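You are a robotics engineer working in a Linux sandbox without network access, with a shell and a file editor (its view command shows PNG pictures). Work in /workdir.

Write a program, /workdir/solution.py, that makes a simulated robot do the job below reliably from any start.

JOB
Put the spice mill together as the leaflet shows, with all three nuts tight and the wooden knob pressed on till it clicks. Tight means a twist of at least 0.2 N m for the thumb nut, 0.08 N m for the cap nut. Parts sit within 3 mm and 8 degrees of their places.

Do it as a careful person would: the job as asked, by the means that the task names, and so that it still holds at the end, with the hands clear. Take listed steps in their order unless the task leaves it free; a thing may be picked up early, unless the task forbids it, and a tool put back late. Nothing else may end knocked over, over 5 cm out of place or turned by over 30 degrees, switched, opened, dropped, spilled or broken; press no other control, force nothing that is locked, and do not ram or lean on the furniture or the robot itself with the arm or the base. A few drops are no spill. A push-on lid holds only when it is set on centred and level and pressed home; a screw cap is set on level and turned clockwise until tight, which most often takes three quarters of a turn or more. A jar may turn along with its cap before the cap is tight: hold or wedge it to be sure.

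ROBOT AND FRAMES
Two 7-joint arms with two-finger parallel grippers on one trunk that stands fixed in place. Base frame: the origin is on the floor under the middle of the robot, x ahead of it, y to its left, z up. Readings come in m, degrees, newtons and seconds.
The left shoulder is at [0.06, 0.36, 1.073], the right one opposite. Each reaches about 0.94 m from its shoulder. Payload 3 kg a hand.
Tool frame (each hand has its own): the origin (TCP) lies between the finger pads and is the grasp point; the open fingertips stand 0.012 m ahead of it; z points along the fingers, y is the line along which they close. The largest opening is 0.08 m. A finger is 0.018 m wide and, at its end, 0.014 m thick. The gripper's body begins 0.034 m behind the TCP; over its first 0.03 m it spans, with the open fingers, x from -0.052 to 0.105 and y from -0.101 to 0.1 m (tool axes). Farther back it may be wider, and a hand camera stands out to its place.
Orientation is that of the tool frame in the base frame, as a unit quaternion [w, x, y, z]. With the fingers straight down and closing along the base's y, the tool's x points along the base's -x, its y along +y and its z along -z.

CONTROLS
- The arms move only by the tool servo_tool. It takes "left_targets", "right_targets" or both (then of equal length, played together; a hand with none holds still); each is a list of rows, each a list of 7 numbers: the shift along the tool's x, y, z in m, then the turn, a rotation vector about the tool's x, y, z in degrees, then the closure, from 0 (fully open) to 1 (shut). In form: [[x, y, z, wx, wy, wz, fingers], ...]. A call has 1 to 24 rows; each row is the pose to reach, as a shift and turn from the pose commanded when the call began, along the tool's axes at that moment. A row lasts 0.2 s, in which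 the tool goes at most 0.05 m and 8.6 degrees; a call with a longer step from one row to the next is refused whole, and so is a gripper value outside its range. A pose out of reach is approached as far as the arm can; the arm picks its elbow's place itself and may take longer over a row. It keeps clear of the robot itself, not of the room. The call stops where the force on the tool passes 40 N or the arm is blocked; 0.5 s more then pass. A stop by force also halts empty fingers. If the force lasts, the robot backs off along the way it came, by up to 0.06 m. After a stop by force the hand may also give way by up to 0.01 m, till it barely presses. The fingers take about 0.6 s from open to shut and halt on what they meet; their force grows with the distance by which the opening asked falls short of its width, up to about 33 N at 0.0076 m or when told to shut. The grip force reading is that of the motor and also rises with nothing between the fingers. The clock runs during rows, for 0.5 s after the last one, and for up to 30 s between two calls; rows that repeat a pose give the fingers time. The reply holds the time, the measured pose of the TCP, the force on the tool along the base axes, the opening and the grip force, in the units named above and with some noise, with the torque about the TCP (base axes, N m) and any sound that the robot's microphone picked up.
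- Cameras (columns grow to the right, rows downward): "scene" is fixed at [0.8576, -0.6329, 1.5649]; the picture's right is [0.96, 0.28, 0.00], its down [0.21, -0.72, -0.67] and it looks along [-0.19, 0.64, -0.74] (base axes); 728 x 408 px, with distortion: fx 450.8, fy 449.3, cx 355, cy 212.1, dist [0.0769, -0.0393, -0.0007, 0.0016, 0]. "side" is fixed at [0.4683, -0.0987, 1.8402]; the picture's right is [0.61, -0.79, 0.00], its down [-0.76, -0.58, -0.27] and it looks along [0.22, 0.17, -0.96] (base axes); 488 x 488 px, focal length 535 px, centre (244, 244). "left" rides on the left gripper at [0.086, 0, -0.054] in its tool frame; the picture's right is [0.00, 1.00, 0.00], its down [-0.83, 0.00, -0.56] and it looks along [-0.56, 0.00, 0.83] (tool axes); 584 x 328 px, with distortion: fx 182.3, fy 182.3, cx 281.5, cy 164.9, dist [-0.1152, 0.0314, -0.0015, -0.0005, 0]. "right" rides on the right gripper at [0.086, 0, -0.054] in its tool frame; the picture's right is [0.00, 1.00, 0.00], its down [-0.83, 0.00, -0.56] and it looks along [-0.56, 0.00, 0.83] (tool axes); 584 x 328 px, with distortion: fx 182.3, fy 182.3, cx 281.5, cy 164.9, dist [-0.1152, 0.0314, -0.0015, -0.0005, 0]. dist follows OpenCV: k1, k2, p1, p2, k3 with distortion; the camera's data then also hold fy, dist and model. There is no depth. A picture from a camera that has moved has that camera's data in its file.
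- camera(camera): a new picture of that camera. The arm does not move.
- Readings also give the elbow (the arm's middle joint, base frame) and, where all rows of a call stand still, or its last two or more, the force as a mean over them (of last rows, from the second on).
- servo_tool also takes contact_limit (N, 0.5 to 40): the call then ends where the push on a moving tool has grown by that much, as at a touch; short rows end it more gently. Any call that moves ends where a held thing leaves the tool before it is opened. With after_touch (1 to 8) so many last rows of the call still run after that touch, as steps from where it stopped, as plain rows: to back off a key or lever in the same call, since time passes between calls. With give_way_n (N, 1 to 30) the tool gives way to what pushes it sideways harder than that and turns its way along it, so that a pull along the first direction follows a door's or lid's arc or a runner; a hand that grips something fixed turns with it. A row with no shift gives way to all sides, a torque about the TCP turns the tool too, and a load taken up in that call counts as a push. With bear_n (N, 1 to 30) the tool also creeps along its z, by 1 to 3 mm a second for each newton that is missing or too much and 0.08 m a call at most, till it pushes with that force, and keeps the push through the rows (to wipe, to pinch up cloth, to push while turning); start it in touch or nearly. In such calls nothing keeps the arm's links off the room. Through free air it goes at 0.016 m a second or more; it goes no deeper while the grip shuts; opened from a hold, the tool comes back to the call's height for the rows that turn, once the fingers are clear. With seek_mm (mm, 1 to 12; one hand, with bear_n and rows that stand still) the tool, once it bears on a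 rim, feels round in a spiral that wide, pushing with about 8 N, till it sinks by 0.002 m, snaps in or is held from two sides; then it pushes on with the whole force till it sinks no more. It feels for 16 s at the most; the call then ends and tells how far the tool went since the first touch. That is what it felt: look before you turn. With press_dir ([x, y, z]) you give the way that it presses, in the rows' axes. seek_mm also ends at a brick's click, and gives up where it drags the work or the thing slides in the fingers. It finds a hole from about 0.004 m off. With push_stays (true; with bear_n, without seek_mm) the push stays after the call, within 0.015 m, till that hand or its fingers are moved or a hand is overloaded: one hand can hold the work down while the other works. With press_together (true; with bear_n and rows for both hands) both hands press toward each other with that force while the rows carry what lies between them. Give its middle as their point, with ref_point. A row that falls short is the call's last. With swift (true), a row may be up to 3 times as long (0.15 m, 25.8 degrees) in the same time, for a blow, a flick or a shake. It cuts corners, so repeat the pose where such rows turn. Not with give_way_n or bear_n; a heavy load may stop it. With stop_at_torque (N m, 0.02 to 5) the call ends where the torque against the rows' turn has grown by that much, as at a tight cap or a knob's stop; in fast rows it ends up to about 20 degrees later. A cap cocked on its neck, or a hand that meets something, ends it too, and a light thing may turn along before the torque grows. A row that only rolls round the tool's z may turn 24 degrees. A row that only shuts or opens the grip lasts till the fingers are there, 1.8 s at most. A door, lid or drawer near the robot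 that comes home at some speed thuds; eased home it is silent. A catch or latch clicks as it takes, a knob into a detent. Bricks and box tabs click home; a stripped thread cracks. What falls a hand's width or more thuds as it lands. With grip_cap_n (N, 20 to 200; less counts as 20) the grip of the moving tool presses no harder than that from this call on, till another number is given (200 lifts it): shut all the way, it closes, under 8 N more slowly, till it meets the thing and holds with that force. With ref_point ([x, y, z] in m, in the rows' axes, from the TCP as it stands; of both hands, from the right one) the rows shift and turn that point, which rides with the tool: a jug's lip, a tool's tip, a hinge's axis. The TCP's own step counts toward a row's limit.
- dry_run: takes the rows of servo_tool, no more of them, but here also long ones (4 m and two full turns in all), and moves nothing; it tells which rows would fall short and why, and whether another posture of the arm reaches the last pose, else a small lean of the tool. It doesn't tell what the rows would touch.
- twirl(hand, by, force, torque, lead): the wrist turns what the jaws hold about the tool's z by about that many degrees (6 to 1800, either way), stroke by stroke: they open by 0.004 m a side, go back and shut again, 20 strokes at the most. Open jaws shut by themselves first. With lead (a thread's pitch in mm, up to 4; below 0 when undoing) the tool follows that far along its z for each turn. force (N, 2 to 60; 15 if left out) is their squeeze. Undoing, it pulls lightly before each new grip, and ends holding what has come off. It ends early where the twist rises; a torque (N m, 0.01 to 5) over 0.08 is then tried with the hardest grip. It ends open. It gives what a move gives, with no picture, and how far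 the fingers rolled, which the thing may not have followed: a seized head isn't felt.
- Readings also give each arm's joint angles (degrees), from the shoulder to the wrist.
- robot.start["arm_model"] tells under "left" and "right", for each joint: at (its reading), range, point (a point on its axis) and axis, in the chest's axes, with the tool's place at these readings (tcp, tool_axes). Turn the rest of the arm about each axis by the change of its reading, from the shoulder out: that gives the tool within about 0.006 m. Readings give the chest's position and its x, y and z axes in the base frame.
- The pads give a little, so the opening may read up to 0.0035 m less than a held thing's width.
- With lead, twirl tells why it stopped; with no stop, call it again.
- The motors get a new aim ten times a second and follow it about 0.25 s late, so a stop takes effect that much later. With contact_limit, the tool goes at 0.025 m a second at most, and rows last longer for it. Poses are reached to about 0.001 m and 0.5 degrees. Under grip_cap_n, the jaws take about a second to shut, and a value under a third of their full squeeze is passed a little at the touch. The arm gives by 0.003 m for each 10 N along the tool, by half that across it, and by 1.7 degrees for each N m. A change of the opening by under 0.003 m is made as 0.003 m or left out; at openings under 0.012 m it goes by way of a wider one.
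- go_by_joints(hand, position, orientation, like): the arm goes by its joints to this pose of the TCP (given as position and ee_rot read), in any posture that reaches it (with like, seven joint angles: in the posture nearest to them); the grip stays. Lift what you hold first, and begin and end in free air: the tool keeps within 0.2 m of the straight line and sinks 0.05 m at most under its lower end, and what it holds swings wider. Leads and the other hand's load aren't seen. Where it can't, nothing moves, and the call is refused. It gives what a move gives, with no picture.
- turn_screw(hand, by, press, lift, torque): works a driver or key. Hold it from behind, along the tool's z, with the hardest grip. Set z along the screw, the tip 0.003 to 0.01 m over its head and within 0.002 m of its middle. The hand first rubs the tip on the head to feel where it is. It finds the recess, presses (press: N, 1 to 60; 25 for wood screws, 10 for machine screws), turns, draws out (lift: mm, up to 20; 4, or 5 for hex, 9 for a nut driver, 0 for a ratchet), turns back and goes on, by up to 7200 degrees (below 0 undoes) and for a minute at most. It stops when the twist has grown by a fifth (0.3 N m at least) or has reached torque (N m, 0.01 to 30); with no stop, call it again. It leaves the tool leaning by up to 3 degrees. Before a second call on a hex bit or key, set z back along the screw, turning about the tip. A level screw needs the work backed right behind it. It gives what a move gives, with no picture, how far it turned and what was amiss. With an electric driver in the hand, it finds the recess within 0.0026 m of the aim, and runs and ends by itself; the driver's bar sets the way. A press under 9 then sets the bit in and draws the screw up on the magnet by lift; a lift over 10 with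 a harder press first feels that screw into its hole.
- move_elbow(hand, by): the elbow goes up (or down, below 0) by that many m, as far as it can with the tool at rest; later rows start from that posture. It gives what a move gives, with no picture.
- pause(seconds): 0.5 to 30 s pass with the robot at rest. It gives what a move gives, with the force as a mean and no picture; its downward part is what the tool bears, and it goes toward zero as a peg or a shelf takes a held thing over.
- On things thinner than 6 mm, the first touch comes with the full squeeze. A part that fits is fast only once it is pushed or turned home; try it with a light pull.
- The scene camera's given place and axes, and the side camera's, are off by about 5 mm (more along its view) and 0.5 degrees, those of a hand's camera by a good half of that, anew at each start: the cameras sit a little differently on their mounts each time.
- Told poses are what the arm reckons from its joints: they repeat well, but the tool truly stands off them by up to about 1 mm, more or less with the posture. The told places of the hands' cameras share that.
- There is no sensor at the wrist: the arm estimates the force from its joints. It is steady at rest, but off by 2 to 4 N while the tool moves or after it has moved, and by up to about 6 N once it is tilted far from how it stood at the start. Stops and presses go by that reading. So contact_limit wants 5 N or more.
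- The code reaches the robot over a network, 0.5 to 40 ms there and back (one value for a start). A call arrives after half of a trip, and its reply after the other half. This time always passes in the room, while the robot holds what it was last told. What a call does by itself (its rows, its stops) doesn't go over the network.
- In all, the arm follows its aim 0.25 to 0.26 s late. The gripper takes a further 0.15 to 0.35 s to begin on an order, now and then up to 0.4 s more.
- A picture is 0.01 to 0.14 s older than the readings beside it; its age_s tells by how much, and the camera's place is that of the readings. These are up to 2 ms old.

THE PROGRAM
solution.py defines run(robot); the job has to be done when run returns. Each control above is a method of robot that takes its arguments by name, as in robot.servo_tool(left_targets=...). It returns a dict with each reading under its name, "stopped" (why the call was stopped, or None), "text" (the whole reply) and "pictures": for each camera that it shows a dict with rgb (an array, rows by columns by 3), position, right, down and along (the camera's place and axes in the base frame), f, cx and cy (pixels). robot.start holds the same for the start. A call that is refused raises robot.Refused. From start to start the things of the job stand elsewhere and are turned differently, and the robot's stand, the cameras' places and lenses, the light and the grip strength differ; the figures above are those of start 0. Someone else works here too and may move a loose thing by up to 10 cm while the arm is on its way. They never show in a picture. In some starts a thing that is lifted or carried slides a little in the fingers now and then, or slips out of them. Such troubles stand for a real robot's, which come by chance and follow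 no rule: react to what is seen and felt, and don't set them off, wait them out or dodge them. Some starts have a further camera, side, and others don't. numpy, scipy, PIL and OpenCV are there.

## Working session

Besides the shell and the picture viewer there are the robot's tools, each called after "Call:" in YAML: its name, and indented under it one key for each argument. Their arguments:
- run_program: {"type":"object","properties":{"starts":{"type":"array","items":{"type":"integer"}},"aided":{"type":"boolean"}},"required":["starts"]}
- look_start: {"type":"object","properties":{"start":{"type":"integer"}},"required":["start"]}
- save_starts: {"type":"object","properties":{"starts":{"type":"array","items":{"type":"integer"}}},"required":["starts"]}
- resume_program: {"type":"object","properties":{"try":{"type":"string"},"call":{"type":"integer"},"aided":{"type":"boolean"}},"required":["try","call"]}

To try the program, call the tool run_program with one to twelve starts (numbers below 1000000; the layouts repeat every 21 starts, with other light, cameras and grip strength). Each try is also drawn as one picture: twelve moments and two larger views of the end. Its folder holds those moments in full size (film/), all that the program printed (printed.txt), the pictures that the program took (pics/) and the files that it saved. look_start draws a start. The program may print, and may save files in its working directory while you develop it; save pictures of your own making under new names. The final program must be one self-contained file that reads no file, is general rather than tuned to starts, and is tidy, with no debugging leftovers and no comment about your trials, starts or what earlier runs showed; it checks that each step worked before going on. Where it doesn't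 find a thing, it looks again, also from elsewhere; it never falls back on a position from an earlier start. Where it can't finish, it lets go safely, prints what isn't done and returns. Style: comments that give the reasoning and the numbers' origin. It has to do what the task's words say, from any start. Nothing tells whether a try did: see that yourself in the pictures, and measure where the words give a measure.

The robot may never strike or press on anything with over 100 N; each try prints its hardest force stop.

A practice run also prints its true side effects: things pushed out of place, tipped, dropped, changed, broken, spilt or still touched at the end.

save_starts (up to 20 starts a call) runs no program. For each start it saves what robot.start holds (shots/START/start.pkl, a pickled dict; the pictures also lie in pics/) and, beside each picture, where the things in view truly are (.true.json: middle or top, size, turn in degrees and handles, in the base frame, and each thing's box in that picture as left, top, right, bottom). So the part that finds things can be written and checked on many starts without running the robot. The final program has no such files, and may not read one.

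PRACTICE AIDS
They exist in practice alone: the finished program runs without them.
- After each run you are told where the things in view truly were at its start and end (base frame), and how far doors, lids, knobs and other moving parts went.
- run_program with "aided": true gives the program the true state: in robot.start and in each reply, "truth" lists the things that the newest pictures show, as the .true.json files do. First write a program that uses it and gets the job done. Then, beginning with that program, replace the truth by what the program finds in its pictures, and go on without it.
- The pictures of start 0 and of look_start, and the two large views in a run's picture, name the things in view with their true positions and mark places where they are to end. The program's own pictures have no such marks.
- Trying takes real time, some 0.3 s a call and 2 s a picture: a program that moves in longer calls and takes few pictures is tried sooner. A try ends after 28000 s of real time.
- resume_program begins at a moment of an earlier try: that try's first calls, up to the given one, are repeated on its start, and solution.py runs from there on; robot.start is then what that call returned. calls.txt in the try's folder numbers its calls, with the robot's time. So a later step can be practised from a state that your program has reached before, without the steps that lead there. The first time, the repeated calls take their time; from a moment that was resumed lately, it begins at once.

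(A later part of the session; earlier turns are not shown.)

Call:
run_program:
  starts: [9,11,13,4]
  aided: true

```text
start 9: the program ran to its end; ended at 1320 s after 484 calls; force stops 0; side effects: none; picture: runs/023_start9/film.png
truly, at the start (base frame, m): mill case middle [0.755, 0.069, 0.82], turned -78.0 degrees; spice drawer middle [0.715, 0.216, 0.761], turned -81.0 degrees; mill shaft middle [0.827, 0.252, 0.813], turned -81.0 degrees; cone burr middle [0.758, 0.294, 0.752], turned -63.0 degrees; ring burr middle [0.599, 0.306, 0.75], turned -68.0 degrees; brass hopper middle [0.873, 0.372, 0.761], turned -53.0 degrees; iron bridge middle [0.826, -0.152, 0.745], turned -89.0 degrees; bronze bush middle [0.641, -0.026, 0.75], turned -105.0 degrees; spacer ring middle [0.756, -0.172, 0.746], turned -95.0 degrees; crank arm middle [0.676, -0.133, 0.753], turned -114.0 degrees; thumb nut middle [0.768, -0.232, 0.748], turned -91.0 degrees; thumb nut middle [0.803, -0.341, 0.748], turned -78.0 degrees; cap nut middle [0.878, -0.292, 0.751], turned -114.0 degrees; wooden knob middle [0.578, -0.151, 0.757], turned -100.0 degrees; shaft holder middle [0.827, 0.252, 0.753], turned -81.0 degrees
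truly, at the end (base frame, m): mill case middle [0.755, 0.069, 0.82], turned -79.0 degrees; spice drawer middle [0.731, 0.065, 0.775], turned -79.0 degrees; cone burr middle [0.754, 0.069, 0.836], turned 67.0 degrees; ring burr middle [0.755, 0.069, 0.834], turned -139.0 degrees; brass hopper middle [0.755, 0.07, 0.858], turned -41.0 degrees; iron bridge middle [0.754, 0.068, 0.885], turned -79.0 degrees; bronze bush middle [0.753, 0.069, 0.89], turned -125.0 degrees; spacer ring middle [0.753, 0.068, 0.906], turned -33.0 degrees; crank arm middle [0.769, 0.108, 0.92], turned 68.0 degrees; thumb nut middle [0.745, 0.118, 0.897], turned -103.0 degrees; thumb nut middle [0.764, 0.02, 0.897], turned -83.0 degrees; cap nut middle [0.753, 0.069, 0.937], turned -89.0 degrees; wooden knob middle [0.749, -0.199, 0.752], turned -171.0 degrees; mill leaflet middle [1.002, 0.069, 0.873], turned -88.0 degrees; shaft holder middle [0.827, 0.252, 0.753], turned -81.0 degrees
 -1.4  -2.4 155. ] -128
    truth case [755.  69. 740.] tilt 0 | in case [0. 0. 0.] 0
  twirl t=1166 p=[752.2  68.8 944. ] F=[0.5 1.4 1.1] Mz=-0.05 w=41.0 g=0.1  {'fingers rolled': 720.0, 'strokes': 6} 
    truth cap nut [753.  68. 926.] tilt 1 | in case [  0.6  -2.2 186. ] -8
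    truth crank [753.9  67.4 899. ] tilt 9 | in case [  1.3  -1.3 159. ] 16
    truth case [755.  69. 740.] tilt 0 | in case [0. 0. 0.] 0
  twirl t=1218 p=[754.   68.5 943.2] F=[-0.2  2.2  1.4] Mz=-0.08 w=40.9 g=0.1  {'fingers rolled': 720.0, 'strokes': 6} 
    truth cap nut [755.  67. 926.] tilt 1 | in case [  2.   -0.4 186. ] -11
    truth crank [755.1  67.8 897. ] tilt 10 | in case [  1.2  -0.2 157. ] 82
    truth case [755.  69. 740.] tilt 0 | in case [0. 0. 0.] 0
  twirl t=1270 p=[753.   68.  942.8] F=[-1.   0.8  2.8] Mz=-0.06 w=41.0 g=0.0  {'fingers rolled': 720.0, 'strokes': 6} 
    truth cap nut [753.  69. 926.] tilt 1 | in case [ -0.4  -2.  186. ] -10
    truth crank [753.3  69.1 899. ] tilt 9 | in case [ -0.4  -1.7 159. ] 147
    truth case [755.  69. 740.] tilt 0 | in case [0. 0. 0.] 0
plan knob at [ 578. -151.  740.] yaw -100.0 lean 0.0: left cost 0.1 tilt 35 wind -30->-19 goal [770.7 -14.8 922. ] yaw -89.2 lean 0.0 t=1273 J=[ 15  45  12  64  -7  74 -48]
  #101 confirm knob moved [ 0.6 -0.4] 0.0 q 0.70
  #102 confirm knob moved [0.3 0.3] 0.0 q 0.67
  #103 confirm knob moved [0.2 0. ] 0.0 q 0.66
  #104 sight knob moved [-0.5  0.4  0. ] 0.0 q 0.74 | case [-0.3  1.1  0. ] 0.2 q 0.95 w=24.8
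  insert t=1299 p=[771.4 -14.3 952. ] F=[0.  1.4 2.5] Mz=-0.16 w=24.8 g=22.9   knob -2.9 [0. 0. 0.] 0
  press 1 t=1303 p=[772.  -14.  961.8] F=[-1.1 -0.7  1.4] Mz=-0.14 w=24.8 g=23.4  
  press 3 t=1305 p=[771.7 -14.2 960.6] F=[-0.3  0.7  2.8] Mz=-0.19 w=24.8 g=22.9  
  press 5 t=1307 p=[771.9 -14.2 957.5] F=[0.8 0.8 1.2] Mz=-0.20 w=24.8 g=22.9  
  press 7 t=1309 p=[771.9 -14.1 956.4] F=[0.2 1.1 3. ] Mz=-0.18 w=24.8 g=23.4  
  press 9 t=1312 p=[771.8 -14.2 953.5] F=[-0.3  0.7  3. ] Mz=-0.13 w=24.8 g=23.0  
  press 11 t=1314 p=[771.4 -14.4 952.1] F=[-1.4  1.2  1.1] Mz=-0.12 w=24.8 g=22.9  
  press 13 t=1316 p=[771.6 -14.1 949.9] F=[-0.6  0.8  3.3] Mz=-0.15 w=24.8 g=23.1  
    truth knob [771. -14. 917.] tilt 0 | in case [ 8.45e+01 -1.00e-01  1.77e+02] -10
    truth crank [753.3  69.1 899. ] tilt 9 | in case [ -0.4  -1.7 159. ] 147
    truth case [755.  69. 740.] tilt 0 | in case [0. 0. 0.] 0
    truth knob [ 749. -199.  732.] tilt 79 | in case [261.9 -57.   -8. ] -92
   dumped knob t 1319.6

start 11: the program crashed; ended at 298 s after 222 calls; force stops 0; side effects: none; picture: runs/023_start11/film.png
truly, at the start (base frame, m): mill case middle [0.795, 0.034, 0.82], turned -101.0 degrees; spice drawer middle [0.677, 0.175, 0.761], turned -91.0 degrees; mill shaft middle [0.856, 0.184, 0.813], turned -81.0 degrees; cone burr middle [0.648, 0.342, 0.752], turned -113.0 degrees; ring burr middle [0.771, 0.251, 0.75], turned -78.0 degrees; brass hopper middle [0.899, 0.317, 0.761], turned -88.0 degrees; iron bridge middle [0.837, -0.158, 0.745], turned -109.0 degrees; bronze bush middle [0.711, -0.089, 0.75], turned -93.0 degrees; spacer ring middle [0.666, -0.156, 0.746], turned -117.0 degrees; crank arm middle [0.628, -0.062, 0.753], turned -111.0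 degrees; thumb nut middle [0.764, -0.213, 0.748], turned -101.0 degrees; thumb nut middle [0.845, -0.332, 0.748], turned -89.0 degrees; cap nut middle [0.763, -0.284, 0.751], turned -60.0 degrees; wooden knob middle [0.677, -0.229, 0.757], turned -95.0 degrees; shaft holder middle [0.856, 0.184, 0.753], turned -81.0 degrees
truly, at the end (base frame, m): mill case middle [0.795, 0.034, 0.82], turned -101.0 degrees; spice drawer middle [0.772, 0.039, 0.775], turned -101.0 degrees; mill shaft middle [0.795, 0.034, 0.866], turned -39.0 degrees; cone burr middle [0.795, 0.034, 0.836], turned -159.0 degrees; brass hopper middle [0.795, 0.034, 0.858], turned -81.0 degrees; iron bridge middle [0.795, 0.034, 0.885], turned -101.0 degrees; bronze bush middle [0.795, 0.034, 0.89], turned -115.0 degrees; spacer ring middle [0.666, -0.156, 0.746], turned -117.0 degrees; crank arm middle [0.628, -0.062, 0.753], turned -111.0 degrees; thumb nut middle [0.764, -0.213, 0.748], turned -101.0 degrees; thumb nut middle [0.845, -0.332, 0.748], turned -89.0 degrees; cap nut middle [0.763, -0.284, 0.751], turned -60.0 degrees; wooden knob middle [0.677, -0.229, 0.757], turned -95.0 degrees; shaft holder middle [0.857, 0.185, 0.753], turned -81.0 degrees; mill leaflet middle [1.012, 0.045, 0.873], turned -88.0 degrees
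ed [-0.8  0.7] 0.0 q 0.78
  #33 confirm hopper moved [ 0.1 -0.2] 0.0 q 0.85
  #34 confirm hopper moved [-0.2 -0.2] 0.0 q 0.79
  #35 sight hopper moved [1.1 1.9 0. ] 0.0 q 0.64 | case [-0.2  0.3  0. ] -0.2 q 0.92 w=4.5
  insert t=203 p=[780.4  69.6 876. ] F=[0.5 2.8 5.4] Mz=-0.16 w=4.2 g=28.7   hopper -0.3 [0. 0. 0.] 0
    truth hopper [796.  34. 837.] tilt 0 | in case [-0.2  1.  97. ] 20
   dumped hopper t 207.3
plan bridge at [ 837. -158.  740.] yaw -109.0 lean 0.0: right cost 8.8 tilt 20 wind -109->-101 goal [794.1  35.1 880. ] yaw -100.9 lean 0.0 t=22 J=[ -44  -22   33  137   13   62 -199]
  #38 confirm bridge moved [2.2 0.8] -0.2 q 1.00
  #39 confirm bridge moved [-0.1 -0.7] -0.0 q 0.92
  #40 confirm bridge moved [0.2 0.3] -0.0 q 0.91
  #41 sight bridge moved [ 0.8 -0.   0. ] -0.2 q 0.85 | case [ 2.9 -0.   0. ] 0.4 q 0.67 w=25.6
  insert t=238 p=[790.8   7.8 897.3] F=[ 0.7 -1.   0.7] Mz=0.13 w=25.6 g=28.9  the force on the tool changed by as much as was a  bridge 0.4 [0. 0. 0.] 0
    truth bridge [795.  34. 880.] tilt 0 | in case [  0.   0. 140.] 1
   dumped bridge t 242.4
plan bush at [711. -89. 740.] yaw -93.0 lean 0.0: right cost 3.4 tilt 35 wind 17->-11 goal [796.9  35.1 880. ] yaw -120.6 lean 0.0 t=242 J=[  9  57  27  57  -7  58 -54]
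  #44 confirm bush moved [2.4 0.5] 0.0 q 0.91
  #45 confirm bush moved [-0.   0.1] 0.0 q 0.89
  #46 confirm bush moved [-0.  -0.1] 0.0 q 0.94
  #47 sight bush moved [-0.1  0.3  0. ] 0.0 q 0.89 | case [ 1.  -0.6  0. ] -0.2 q 0.97 w=22.7
  insert t=272 p=[797.3  34.1 906.6] F=[ 1.3 -1.9  2. ] Mz=0.07 w=22.7 g=28.8   bush 0.1 [0. 0. 0.] 0
    truth bush [795.  34. 880.] tilt 0 | in case [  0.   0. 140.] -19
   dumped bush t 275.7
  case [-3.22  0.03  0.  ] 0.05 0.97
  drawn t=294 p=[770.8  40.4 913.4] F=[10.9 -6.9  8.4] Mz=-0.12 w=22.7 g=29.6   [-26.71  11.78   0.  ] [-24.6   5.6   6.2]
  case [-6.53  0.47  0.  ] 0.11 0.22
Traceback (most recent call last):
  File "solution.py", line 1241, in run
    if n=='thumb nut': job.draw_mill()
                       ~~~~~~~~~~~~~^^
  File "solution.py", line 1110, in draw_mill
    self.see_case(arm, 6)
    ~~~~~~~~~~~~~^^^^^^^^
  File "solution.py", line 828, in see_case
    raise Mishap("the case is not where it was")
<run_path>.Mishap: the case is not where it was

start 13: the program ran to its end; ended at 969 s after 1174 calls; force stops 0; side effects: none; picture: runs/023_start13/film.png
truly, at the start (base frame, m): mill case middle [0.792, 0.06, 0.82], turned -117.0 degrees; spice drawer middle [0.623, 0.253, 0.761], turned -78.0 degrees; mill shaft middle [0.834, 0.25, 0.813], turned -109.0 degrees; cone burr middle [0.815, 0.323, 0.752], turned -103.0 degrees; ring burr middle [0.669, 0.393, 0.75], turned -118.0 degrees; brass hopper middle [0.777, 0.404, 0.761], turned -88.0 degrees; iron bridge middle [0.855, -0.119, 0.745], turned -75.0 degrees; bronze bush middle [0.749, -0.092, 0.75], turned -60.0 degrees; spacer ring middle [0.795, -0.157, 0.746], turned -93.0 degrees; crank arm middle [0.631, 0.009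, 0.753], turned -100.0 degrees; thumb nut middle [0.762, -0.226, 0.748], turned -96.0 degrees; thumb nut middle [0.687, -0.315, 0.748], turned -75.0 degrees; cap nut middle [0.83, -0.295, 0.751], turned -127.0 degrees; wooden knob middle [0.675, -0.23, 0.757], turned -111.0 degrees; shaft holder middle [0.834, 0.25, 0.753], turned -109.0 degrees
truly, at the end (base frame, m): mill case middle [0.792, 0.06, 0.82], turned -117.0 degrees; spice drawer middle [0.77, 0.07, 0.775], turned -117.0 degrees; mill shaft middle [0.791, 0.059, 0.866], turned -117.0 degrees; cone burr middle [0.791, 0.059, 0.836], turned -176.0 degrees; ring burr middle [0.791, 0.059, 0.834], turned -177.0 degrees; brass hopper middle [0.791, 0.059, 0.858], turned -85.0 degrees; iron bridge middle [0.791, 0.059, 0.885], turned 63.0 degrees; bronze bush middle [0.79, 0.059, 0.89], turned -76.0 degrees; spacer ring middle [0.631, -0.16, 0.746], turned -113.0 degrees; crank arm middle [0.631, 0.009, 0.753], turned -100.0 degrees; thumb nut middle [0.771, -0.16, 0.748], turned -128.0 degrees; thumb nut middle [0.687, -0.315, 0.748], turned -75.0 degrees; cap nut middle [0.83, -0.295, 0.751], turned -127.0 degrees; wooden knob middle [0.675, -0.23, 0.757], turned -111.0 degrees; mill leaflet middle [1.016, 0.142, 0.873], turned -92.0 degrees; shaft holder middle [0.834, 0.25, 0.753], turned -109.0 degrees
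 thumb nut moved [ 0.2 -0.4] 0.0 q 0.81
  #195 confirm thumb nut moved [-0.1  0.1] 0.0 q 0.84
  #196 confirm thumb nut moved [ 0.1 -0.4] 0.0 q 0.87
plan thumb nut at [ 771.1 -160.3  740. ] yaw -132.0 lean 0.0: None
plan thumb nut at [ 771.1 -160.3  740. ] yaw -132.0 lean 0.0: right cost 0.1 tilt 35 wind 8->8 goal [ 770. -160.  740.] yaw -132.0 lean 0.0 t=868 J=[  18   48   -8  100  -43   -4 -130]
  #199 confirm thumb nut moved [-0.1  0.3] 0.0 q 0.83
  #200 confirm thumb nut moved [-0.1 -0.4] 0.0 q 0.85
  #201 confirm thumb nut moved [-0.1  0.5] 0.0 q 0.89
plan thumb nut at [ 770.6 -159.8  740. ] yaw -132.0 lean 0.0: None
plan thumb nut at [ 770.6 -159.8  740. ] yaw -132.0 lean 0.0: right cost 0.1 tilt 35 wind 8->8 goal [ 770. -160.  740.] yaw -132.0 lean 0.0 t=887 J=[  18   48   -8  100  -40   -3 -132]
  #204 confirm thumb nut moved [-0.  -0.6] 0.0 q 0.83
  #205 confirm thumb nut moved [ 0.4 -0.1] 0.0 q 0.84
  #206 confirm thumb nut moved [-0.1  0.2] 0.0 q 0.86
plan thumb nut at [ 770.3 -160.5  740. ] yaw -132.0 lean 0.0: None
plan thumb nut at [ 770.3 -160.5  740. ] yaw -132.0 lean 0.0: right cost 0.1 tilt 35 wind 8->8 goal [ 770. -160.  740.] yaw -132.0 lean 0.0 t=907 J=[  17   48   -8   99  -43   -3 -130]
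  #209 confirm thumb nut moved [-0.3 -0.7] 0.0 q 0.85
  #210 confirm thumb nut moved [-0.  -0.2] 0.0 q 0.83
  #211 confirm thumb nut moved [0.1 0.1] 0.0 q 0.87
plan thumb nut at [ 770.6 -159.7  740. ] yaw -132.0 lean 0.0: None
plan thumb nut at [ 770.6 -159.7  740. ] yaw -132.0 lean 0.0: right cost 0.1 tilt 35 wind 8->8 goal [ 770. -160.  740.] yaw -132.0 lean 0.0 t=926 J=[  18   48   -8  100  -41   -3 -132]
  #214 confirm thumb nut moved [-0.  -0.5] 0.0 q 0.83
  #215 confirm thumb nut moved [ 0.  -0.2] 0.0 q 0.85
  #216 confirm thumb nut moved [-0.4  0.1] 0.0 q 0.86
plan thumb nut at [ 770.2 -160.3  740. ] yaw -132.0 lean 0.0: None
plan thumb nut at [ 770.2 -160.3  740. ] yaw -132.0 lean 0.0: right cost 0.1 tilt 35 wind 8->8 goal [ 770. -160.  740.] yaw -132.0 lean 0.0 t=946 J=[  19   48  -10  100  -43   -4 -129]
  #219 confirm thumb nut moved [ 0.5 -1.1] 0.0 q 0.80
  #220 confirm thumb nut moved [-0.2  0.5] 0.0 q 0.81
  #221 confirm thumb nut moved [0.  0.3] 0.0 q 0.86
MISHAP the thumb nut could not be taken ['t=967 p=[ 770.3 -160.3  807.3] F=[ 0.1  0.5 -3.3] Mz=-0.20 w=31.4 g=0.0  ']
    truth thumb nut [ 771. -160.  740.] tilt 0 | in case [205.6  81.2   0. ] -11
    truth second thumb nut [ 687. -315.  740.] tilt 0 | in case [381.8  76.7   0. ] 42

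start 4: the program ran to its end; ended at 540 s after 425 calls; force stops 0; side effects: mill nut0 is still touched; picture: runs/023_start4/film.png
truly, at the start (base frame, m): mill case middle [0.781, 0.046, 0.82], turned -77.0 degrees; spice drawer middle [0.625, 0.243, 0.761], turned -98.0 degrees; mill shaft middle [0.783, 0.222, 0.813], turned -73.0 degrees; cone burr middle [0.743, 0.308, 0.752], turned -103.0 degrees; ring burr middle [0.636, 0.344, 0.75], turned -124.0 degrees; brass hopper middle [0.904, 0.304, 0.761], turned -94.0 degrees; iron bridge middle [0.837, -0.152, 0.745], turned -76.0 degrees; bronze bush middle [0.756, -0.101, 0.75], turned -107.0 degrees; spacer ring middle [0.761, -0.155, 0.746], turned -105.0 degrees; crank arm middle [0.661, -0.038, 0.753], turned -79.0 degrees; thumb nut middle [0.777, -0.223, 0.748], turned -108.0 degrees; thumb nut middle [0.813, -0.312, 0.748], turned -85.0 degrees; cap nut middle [0.899, -0.299, 0.751], turned -82.0 degrees; wooden knob middle [0.714, -0.3, 0.757], turned -122.0 degrees; shaft holder middle [0.783, 0.222, 0.753], turned -73.0 degrees
truly, at the end (base frame, m): mill case middle [0.78, 0.046, 0.82], turned -77.0 degrees; spice drawer middle [0.757, 0.041, 0.775], turned -77.0 degrees; mill shaft middle [0.781, 0.046, 0.866], turned -77.0 degrees; cone burr middle [0.781, 0.046, 0.836], turned -137.0 degrees; ring burr middle [0.78, 0.046, 0.834], turned 163.0 degrees; brass hopper middle [0.781, 0.046, 0.858], turned -58.0 degrees; iron bridge middle [0.781, 0.046, 0.885], turned 103.0 degrees; bronze bush middle [0.781, 0.046, 0.89], turned -78.0 degrees; spacer ring middle [0.63, -0.279, 0.746], turned -144.0 degrees; crank arm middle [0.631, -0.142, 0.753], turned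 -100.0 degrees; thumb nut middle [0.72, -0.157, 0.97], turned -104.0 degrees; thumb nut middle [0.813, -0.312, 0.748], turned -85.0 degrees; cap nut middle [0.899, -0.299, 0.751], turned -82.0 degrees; wooden knob middle [0.714, -0.3, 0.757], turned -122.0 degrees; mill leaflet middle [1.012, 0.023, 0.873], turned -92.0 degrees; shaft holder middle [0.783, 0.221, 0.753], turned -73.0 degrees
aw -67.1 lean 0.0: right cost 3.0 tilt 35 wind 23->13 goal [780.9  46.2 880. ] yaw -76.9 lean 0.0 t=450 J=[18 63  3 44 39 72 84]
  #82 confirm bush moved [0.4 0.2] 0.0 q 0.94
  #83 confirm bush moved [ 0.  -0.1] 0.0 q 0.86
  #84 confirm bush moved [-0.2 -0.6] 0.0 q 0.92
  #85 sight bush moved [ 0.1 -0.   0. ] 0.0 q 0.96 | case [0.5 0.3 0. ] 0.1 q 0.96 w=22.9
  insert t=484 p=[781.4  46.4 916.1] F=[0.7 1.6 1.3] Mz=-0.17 w=22.9 g=41.9  the force on the tool changed by as much as was a  bush 9.6 [0. 0. 0.] 0
  insert t=490 p=[781.9  46.8 916.1] F=[-0.3  1.2  1. ] Mz=-0.14 w=22.9 g=42.1  the force on the tool changed by as much as was a  bush 9.6 [0.78 0.45 0.  ] 0
  insert t=495 p=[781.5  47.5 916.2] F=[ 0.7 -0.8  1.8] Mz=0.03 w=22.9 g=41.6  the force on the tool changed by as much as was a  bush 9.7 [0.  0.9 0. ] 0
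  insert t=500 p=[780.7  47.1 906.5] F=[1.4 0.6 0.9] Mz=0.01 w=22.9 g=42.5  the force on the tool changed by as much as was a  bush 0.0 [-0.78  0.45  0.  ] 0
    truth bush [781.  47. 880.] tilt 0 | in case [ -1.    0.2 140. ] 0
   dumped bush t 503.6
  case [0.09 0.01 0.  ] -0.1 0.97
  drawn t=513 p=[774.8  45.9 909. ] F=[11.   3.9 -2.7] Mz=-0.12 w=22.9 g=41.7  the force on the tool changed by as much as was a  [-25.24  10.97   0.  ] [-6.9 -0.3  2.6]
  case [6.38 0.23 0.  ] -0.08 0.8
plan thumb nut at [ 710. -220.  740.] yaw -108.0 lean 0.0: right cost 0.9 tilt 35 wind 2->13 goal [769.7  95.1 890. ] yaw -96.9 lean 0.0 t=516 J=[  16   45   17   81  -48   27 -129]
  #94 confirm thumb nut moved [ 0.2 -0.1] 0.0 q 0.91
  #95 confirm thumb nut moved [-0.  -0.4] 0.0 q 0.85
  #96 confirm thumb nut moved [-0.1  0.2] 0.0 q 0.89
ELBOW [  36.   40.  -28.   76. -164.  -33.    5.] [0.2921, -0.237, 1.2679] [ -50.52286497 -263.00016324    1.7       ]
   -> [  36.   40.  -28.   76. -164.  -33.    5.] [0.2921, -0.238, 1.2681]
ELBOW [  37.   40.  -28.   76. -164.  -32.    5.] [0.2898, -0.236, 1.2691] [ -50.42286497 -258.10016324    2.4       ]
   -> [  37.   40.  -28.   76. -164.  -32.    5.] [0.2898, -0.236, 1.2691]
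MISHAP the right arm was held up on its way ["t=540 p=[ 720.2 -156.5  981.5] F=[ 1.4 -0.6 -0.7] Mz=-0.08 w=25.4 g=41.9  {'right hand out of reach, approached as far as the arm can': 'row 1 (row 1: joint 5, 6 at its end (1 is at the shoulder); short by 0.019 m and 1.0 degrees)'}"]
    truth thumb nut [ 720. -157.  963.] tilt 1 | in case [ 184.3 -104.1  223. ] -27
    truth second thumb nut [ 720. -157.  963.] tilt 1 | in case [ 184.3 -104.1  223. ] -27
```

```bash
cd /workdir; ls; wc -l src/*.py dv.py y1.py; cat mk.sh; cat src/a_geom.py src/b_models.py
```

```text
ba.py
base0.py
d1.py
d2.py
d3.py
dev.py
dims.py
dv.py
e1.py
e2.py
e3.py
e4.py
e5.py
lib.py
mk.sh
mont.py
ov.py
pics
rect.py
runs
shots
solution.py
src
src_v1
start0
t1.py
tmp
tplan.py
tplan2.py
x1.py
x10.py
x11.py
x12.py
x2.py
x3.py
x4.py
x5.py
x6.py
x7.py
x8.py
x9.py
xb.py
xc.py
y1.py
  202 src/a_geom.py
   41 src/b_models.py
  163 src/c_view.py
  128 src/d_arm.py
  165 src/e_plan.py
   65 src/g_bench.py
   65 src/h_eyes.py
  320 src/i_job.py
   78 dv.py
   25 y1.py
 1252 total
#!/bin/bash
cd /workdir; cat src/[a-y]_*.py > lib.py
import itertools

import cv2
import numpy as np
from scipy.ndimage import map_coordinates, maximum_filter
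from scipy.optimize import least_squares
from scipy.spatial import cKDTree
from scipy.spatial.transform import Rotation

# Lengths are millimetres and angles degrees throughout; only class Arm speaks metres to the robot.
X, Y, Z = np.eye(3)


def turn(axis, degrees):
    return Rotation.from_rotvec(np.asarray(axis, float) * degrees, degrees=True).as_matrix()


def heading(degrees):
    return np.array([np.cos(np.radians(degrees)), np.sin(np.radians(degrees)), 0.0])


def bearing(vector):
    return float(np.degrees(np.arctan2(vector[1], vector[0])))


def wrap(degrees, period=360.0):
    return (degrees + period / 2) % period - period / 2


def flat(vector):
    return float(np.hypot(vector[0], vector[1]))


def unit(vectors):
    return vectors / (np.linalg.norm(vectors, axis=-1, keepdims=True) + 1e-12)


class Pose:
    """A rigid placement: rotation R and origin p."""

    def __init__(self, p=(0, 0, 0), R=np.eye(3)):
        self.p, self.R = np.array(p, float), np.array(R, float)

    @staticmethod
    def upright(p, yaw=0.0):
        return Pose(p, turn(Z, yaw))

    def __matmul__(self, other):
        return Pose(self.p + self.R @ other.p, self.R @ other.R)

    def __call__(self, points):
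        return np.asarray(points, float) @ self.R.T + self.p

    def inverse(self):
        return Pose(-self.R.T @ self.p, self.R.T)

    def shifted(self, by):
        return Pose(self.p + by, self.R)

    def turned(self, axis, degrees, about=None):
        about, R = self.p if about is None else about, turn(axis, degrees)
        return Pose(about + R @ (self.p - about), R @ self.R)

    def angle_to(self, other):
        return float(np.degrees(Rotation.from_matrix(self.R.T @ other.R).magnitude()))

    def toward(self, other, share):
        spin = Rotation.from_matrix(self.R.T @ other.R).as_rotvec() * share
        return Pose(self.p + (other.p - self.p) * share, self.R @ Rotation.from_rotvec(spin).as_matrix())

    @property
    def yaw(self):
        return bearing(self.R[:, 0])

    @property
    def lean(self):
        return float(np.degrees(np.arccos(np.clip(self.R[2, 2], -1, 1))))


class Round:
    """An upright cylinder or cone from z0 to z1, of diameter d0 below and d1 above."""

    def __init__(self, d0, z0, z1, d1=None, at=(0, 0), cut=False):
        self.r0, self.r1 = d0 / 2, (d0 if d1 is None else d1) / 2
        self.z0, self.z1, self.at, self.cut = z0, z1, np.array([*at, 0.0]), cut

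    def depth(self, points):
        """How far points lie outside (below 0: inside), roughly."""
        z = points[..., 2]
        radius = self.r0 + (self.r1 - self.r0) * np.clip((z - self.z0) / (self.z1 - self.z0), 0, 1)
        out = np.hypot(points[..., 0] - self.at[0], points[..., 1] - self.at[1]) - radius
        return np.maximum(out, np.maximum(self.z0 - z, z - self.z1))

    def creases(self, step):
        for radius, z in ((self.r0, self.z0), (self.r1, self.z1)):
            angle = np.linspace(0, 2 * np.pi, max(12, int(2 * np.pi * radius / step)), endpoint=False)
            out = np.c_[np.cos(angle), np.sin(angle), 0 * angle]
            yield self.at + out * radius + Z * z, np.cross(Z, out)

    def outlines(self, eye, step):
        """The two lines along which sight rays from eye graze the side."""
        eye = eye - self.at
        radius = self.r0 + (self.r1 - self.r0) * (eye[2] - self.z0) / (self.z1 - self.z0)
        if abs(radius) < flat(eye):
            for side in (-1, 1):
                out = heading(bearing(eye) + side * np.degrees(np.arccos(radius / flat(eye))))
                yield segment(self.at + out * self.r0 + Z * self.z0, self.at + out * self.r1 + Z * self.z1, step)


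class Prism:
    """An upright prism over a convex polygon whose corners run anticlockwise."""

    def __init__(self, corners, z0, z1, cut=False):
        self.corners, self.z0, self.z1, self.cut = np.array(corners, float), z0, z1, cut
        along = unit(np.roll(self.corners, -1, 0) - self.corners)
        self.normals = np.c_[along[:, 1], -along[:, 0]]
        self.offsets = (self.normals * self.corners).sum(1)

    def depth(self, points):
        out = np.maximum(self.z0 - points[..., 2], points[..., 2] - self.z1)
        for (nx, ny), offset in zip(self.normals, self.offsets):
            out = np.maximum(out, points[..., 0] * nx + points[..., 1] * ny - offset)
        return out

    def creases(self, step):
        for a, b in zip(self.corners, np.roll(self.corners, -1, 0)):
            yield segment([*a, self.z0], [*b, self.z0], step)
            yield segment([*a, self.z1], [*b, self.z1], step)
            yield segment([*a, self.z0], [*a, self.z1], step)

    def outlines(self, eye, step):
        return ()


def segment(a, b, step):
    a, b = np.array(a, float), np.array(b, float)
    count = max(2, int(np.linalg.norm(b - a) / step))
    return a + np.outer((np.arange(count) + 0.5) / count, b - a), np.tile(unit(b - a), (count, 1))


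def box(x0, x1, y0, y1, z0, z1, cut=False):
    return Prism([(x0, y0), (x1, y0), (x1, y1), (x0, y1)], z0, z1, cut)


def hexagon(across_flats, z0, z1, cut=False):
    """A hexagon with two flats facing along x, as on all keyed parts of the mill."""
    return Prism([heading(30 + 60 * k)[:2] * across_flats / np.sqrt(3) for k in range(6)], z0, z1, cut)


class Shape:
    """A solid made by adding and cutting pieces in turn, with the edges that a camera can see on it."""

    def __init__(self, *pieces, step=1.2):
        self.pieces, self.step = pieces, step
        points, tangents = (np.vstack(c) for c in zip(*(c for p in pieces for c in p.creases(step))))
        # The share of a small circle round an edge that lies in the solid tells a sharp crease from
        # a shallow one, and both from lines that are buried or in the air.
        a = unit(np.cross(tangents, [0.3, 0.2, 1.0]))
        angle = (np.arange(24)[:, None, None] + 0.37) * np.pi / 12
        ring = points + 0.3 * (a * np.cos(angle) + np.cross(tangents, a) * np.sin(angle))
        share = (self.depth(ring) < 0).mean(0)
        real = (share > 0.05) & (share < 0.95) & (abs(share - 0.5) > 0.03)
        self.points, self.tangents, self.sharp = points[real], tangents[real], abs(share[real] - 0.5) > 0.15
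        self.low, self.high = self.points.min(0), self.points.max(0)
        self.radius = float(np.hypot(*self.points[:, :2].T).max())
        # Points all over the surface, 4 mm apart, for the hand's clearance.
        grid = np.stack(np.meshgrid(*(np.arange(a - 1, b + 3, 4.0) for a, b in zip(self.low, self.high))), -1).reshape(-1, 3)
        grid = grid[abs(self.depth(grid)) <= 2]
        slope = unit(np.stack([self.depth(grid + 0.05 * e) - self.depth(grid - 0.05 * e) for e in (X, Y, Z)], 1))
        self.skin = np.vstack([grid - slope * self.depth(grid)[:, None], self.points[::2]])

    def depth(self, points):
        out = np.full(points.shape[:-1], 1e6)
        for piece in self.pieces:
            out = np.maximum(out, -piece.depth(points)) if piece.cut else np.minimum(out, piece.depth(points))
        return out

    def blocks(self, points, eye, margin=-0.12):
        """Whether the solid, grown by margin, stands between each of points and eye."""
        rays = unit(eye - points) + 1e-9
        ends = (np.stack([self.low - 2 - margin, self.high + 2 + margin])[:, None] - points) / rays
        near = np.maximum(ends.min(0).max(1), 0.5)
        far = np.minimum(ends.max(0).min(1), np.linalg.norm(eye - points, axis=1))
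        blocked, crossing = np.zeros(len(points), bool), far > near
        steps = near[crossing] + (far - near)[crossing] * np.linspace(0, 1, 48)[:, None] ** 1.7
        blocked[crossing] = (self.depth(points[crossing] + steps[..., None] * rays[crossing]) < margin).any(0)
        return blocked

    def edges(self, eye):
        """Points and tangents of the sharp creases and the outlines that are seen from eye."""
        behind = self.points + unit(self.points - eye) * np.array([0.5, 1.5])[:, None, None]
        wanted = self.sharp | (self.depth(behind) > 0).all(0)
        points, tangents = [self.points[wanted]], [self.tangents[wanted]]
        for piece in self.pieces:
            if not piece.cut:
                for line, along in piece.outlines(eye, self.step):
                    bare = abs(self.depth(line)) < 0.05
                    points.append(line[bare])
                    tangents.append(along[bare])
        points, tangents = np.vstack(points), np.vstack(tangents)
        seen = ~self.blocks(points, eye)
        return points[seen], tangents[seen]


def lathe(*profile):
    """Pieces of a turned body from (diameter, height) pairs, bottom to top."""
    return [Round(d0, z0, z1, d1) for (d0, z0), (d1, z1) in zip(profile, profile[1:]) if z1 > z0]


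def bore(diameter, z0, z1, top=None, at=(0, 0)):
    return Round(diameter, z0 - 0.01, z1 + 0.01, top, at, cut=True)


TABLE = 740.0
STUDS = (-50.0, 50.0)
CASE = Shape(box(-74.5, 74.5, -64.5, 64.5, 0, 14), box(-63, 63, -52, 52, 14, 84),
             box(-27.9, 27.9, -52.01, 40, 14, 52.6, cut=True), Round(62, 84, 93), hexagon(46.1, 84, 93.01, cut=True),
             bore(34, 60, 84), Round(16, 60, 80), bore(10, 60, 80),
             *(Round(d, z0, z1, at=(x, 0)) for x in STUDS for d, z0, z1 in ((11.8, 84, 140), (5.6, 140, 160))), step=2)
HOLDER = Shape(box(-30, 30, -30, 30, 0, 26), bore(10, 7, 26), step=1.5)
SHAFT = Shape(Round(9.4, 0, 19), Round(16, 19, 23), hexagon(10, 23, 40.6), Round(9.4, 40.6, 110.5),
              hexagon(7.9, 110.5, 120.8), Round(5.6, 120.8, 130.5))
DRAWER = Shape(box(-25.9, 25.9, 0, 83, 0, 36), box(-22.9, 22.9, 3, 79.7, 3.8, 36.01, cut=True),
               box(-29.5, 29.5, -8.5, 0, 0, 43), step=2)
CONE = Shape(Round(29, 0, 24.4, 21.6), hexagon(10.6, -0.01, 24.41, cut=True), step=0.8)
RING = Shape(hexagon(44.6, 0, 21.3), bore(34.4, 0, 21.3, 33.3))
HOPPER = Shape(Round(59.6, 0, 12), Round(59.6, 12, 41.7, 82.3), bore(53.4, 12, 41.7, 76.1), bore(40.7, 0, 12), step=2)
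BRIDGE = Shape(box(-62.8, 62.8, -13, 13, 0, 10), bore(17, 0, 10), *(bore(7.2, 0, 10, at=(x, 0)) for x in STUDS))
BUSH = Shape(Round(15.5, 0, 10), Round(23.8, 10, 20), bore(10.1, 0, 20))
NUT = Shape(Round(15.5, 0, 5), Round(26.8, 5, 15), bore(6.4, 0, 15))
SPACER = Shape(Round(27.8, 0, 12), bore(10.4, 0, 12))
CRANK = Shape(Round(25, 0, 10), box(0, 85, -6.5, 6.5, 0, 7.8), Round(19.7, 0, 10, at=(85, 0)),
              Round(5.9, 10, 26, at=(85, 0)), hexagon(8.8, -0.01, 10.01, cut=True))
CAP = Shape(*lathe((26.2, 0), (26.2, 16), (21.6, 19.3), (10, 21)))
KNOB = Shape(*lathe((18.8, 0), (18.8, 17), (25.8, 21.5), (25.8, 30.5), (21, 32.5), (12, 34)))

FINGER = Shape(box(-9, 9, 0, 14.5, -9, 12), box(-10, 10, 2, 20, -22, -6), box(-11, 11, 6, 27, -36, -18), step=3)
PALM = Shape(box(-20, 20, -101, 101, -60, -34), step=8)
CAMERA = Pose([86, 0, -54], np.c_[[0, 1, 0], [-0.8271, 0, -0.5621], [-0.5621, 0, 0.8271]])


def hand_pieces(width):
    return [(PALM, Pose()), (FINGER, Pose(Y * width / 2)), (FINGER, Pose.upright(-Y * width / 2, 180))]
```

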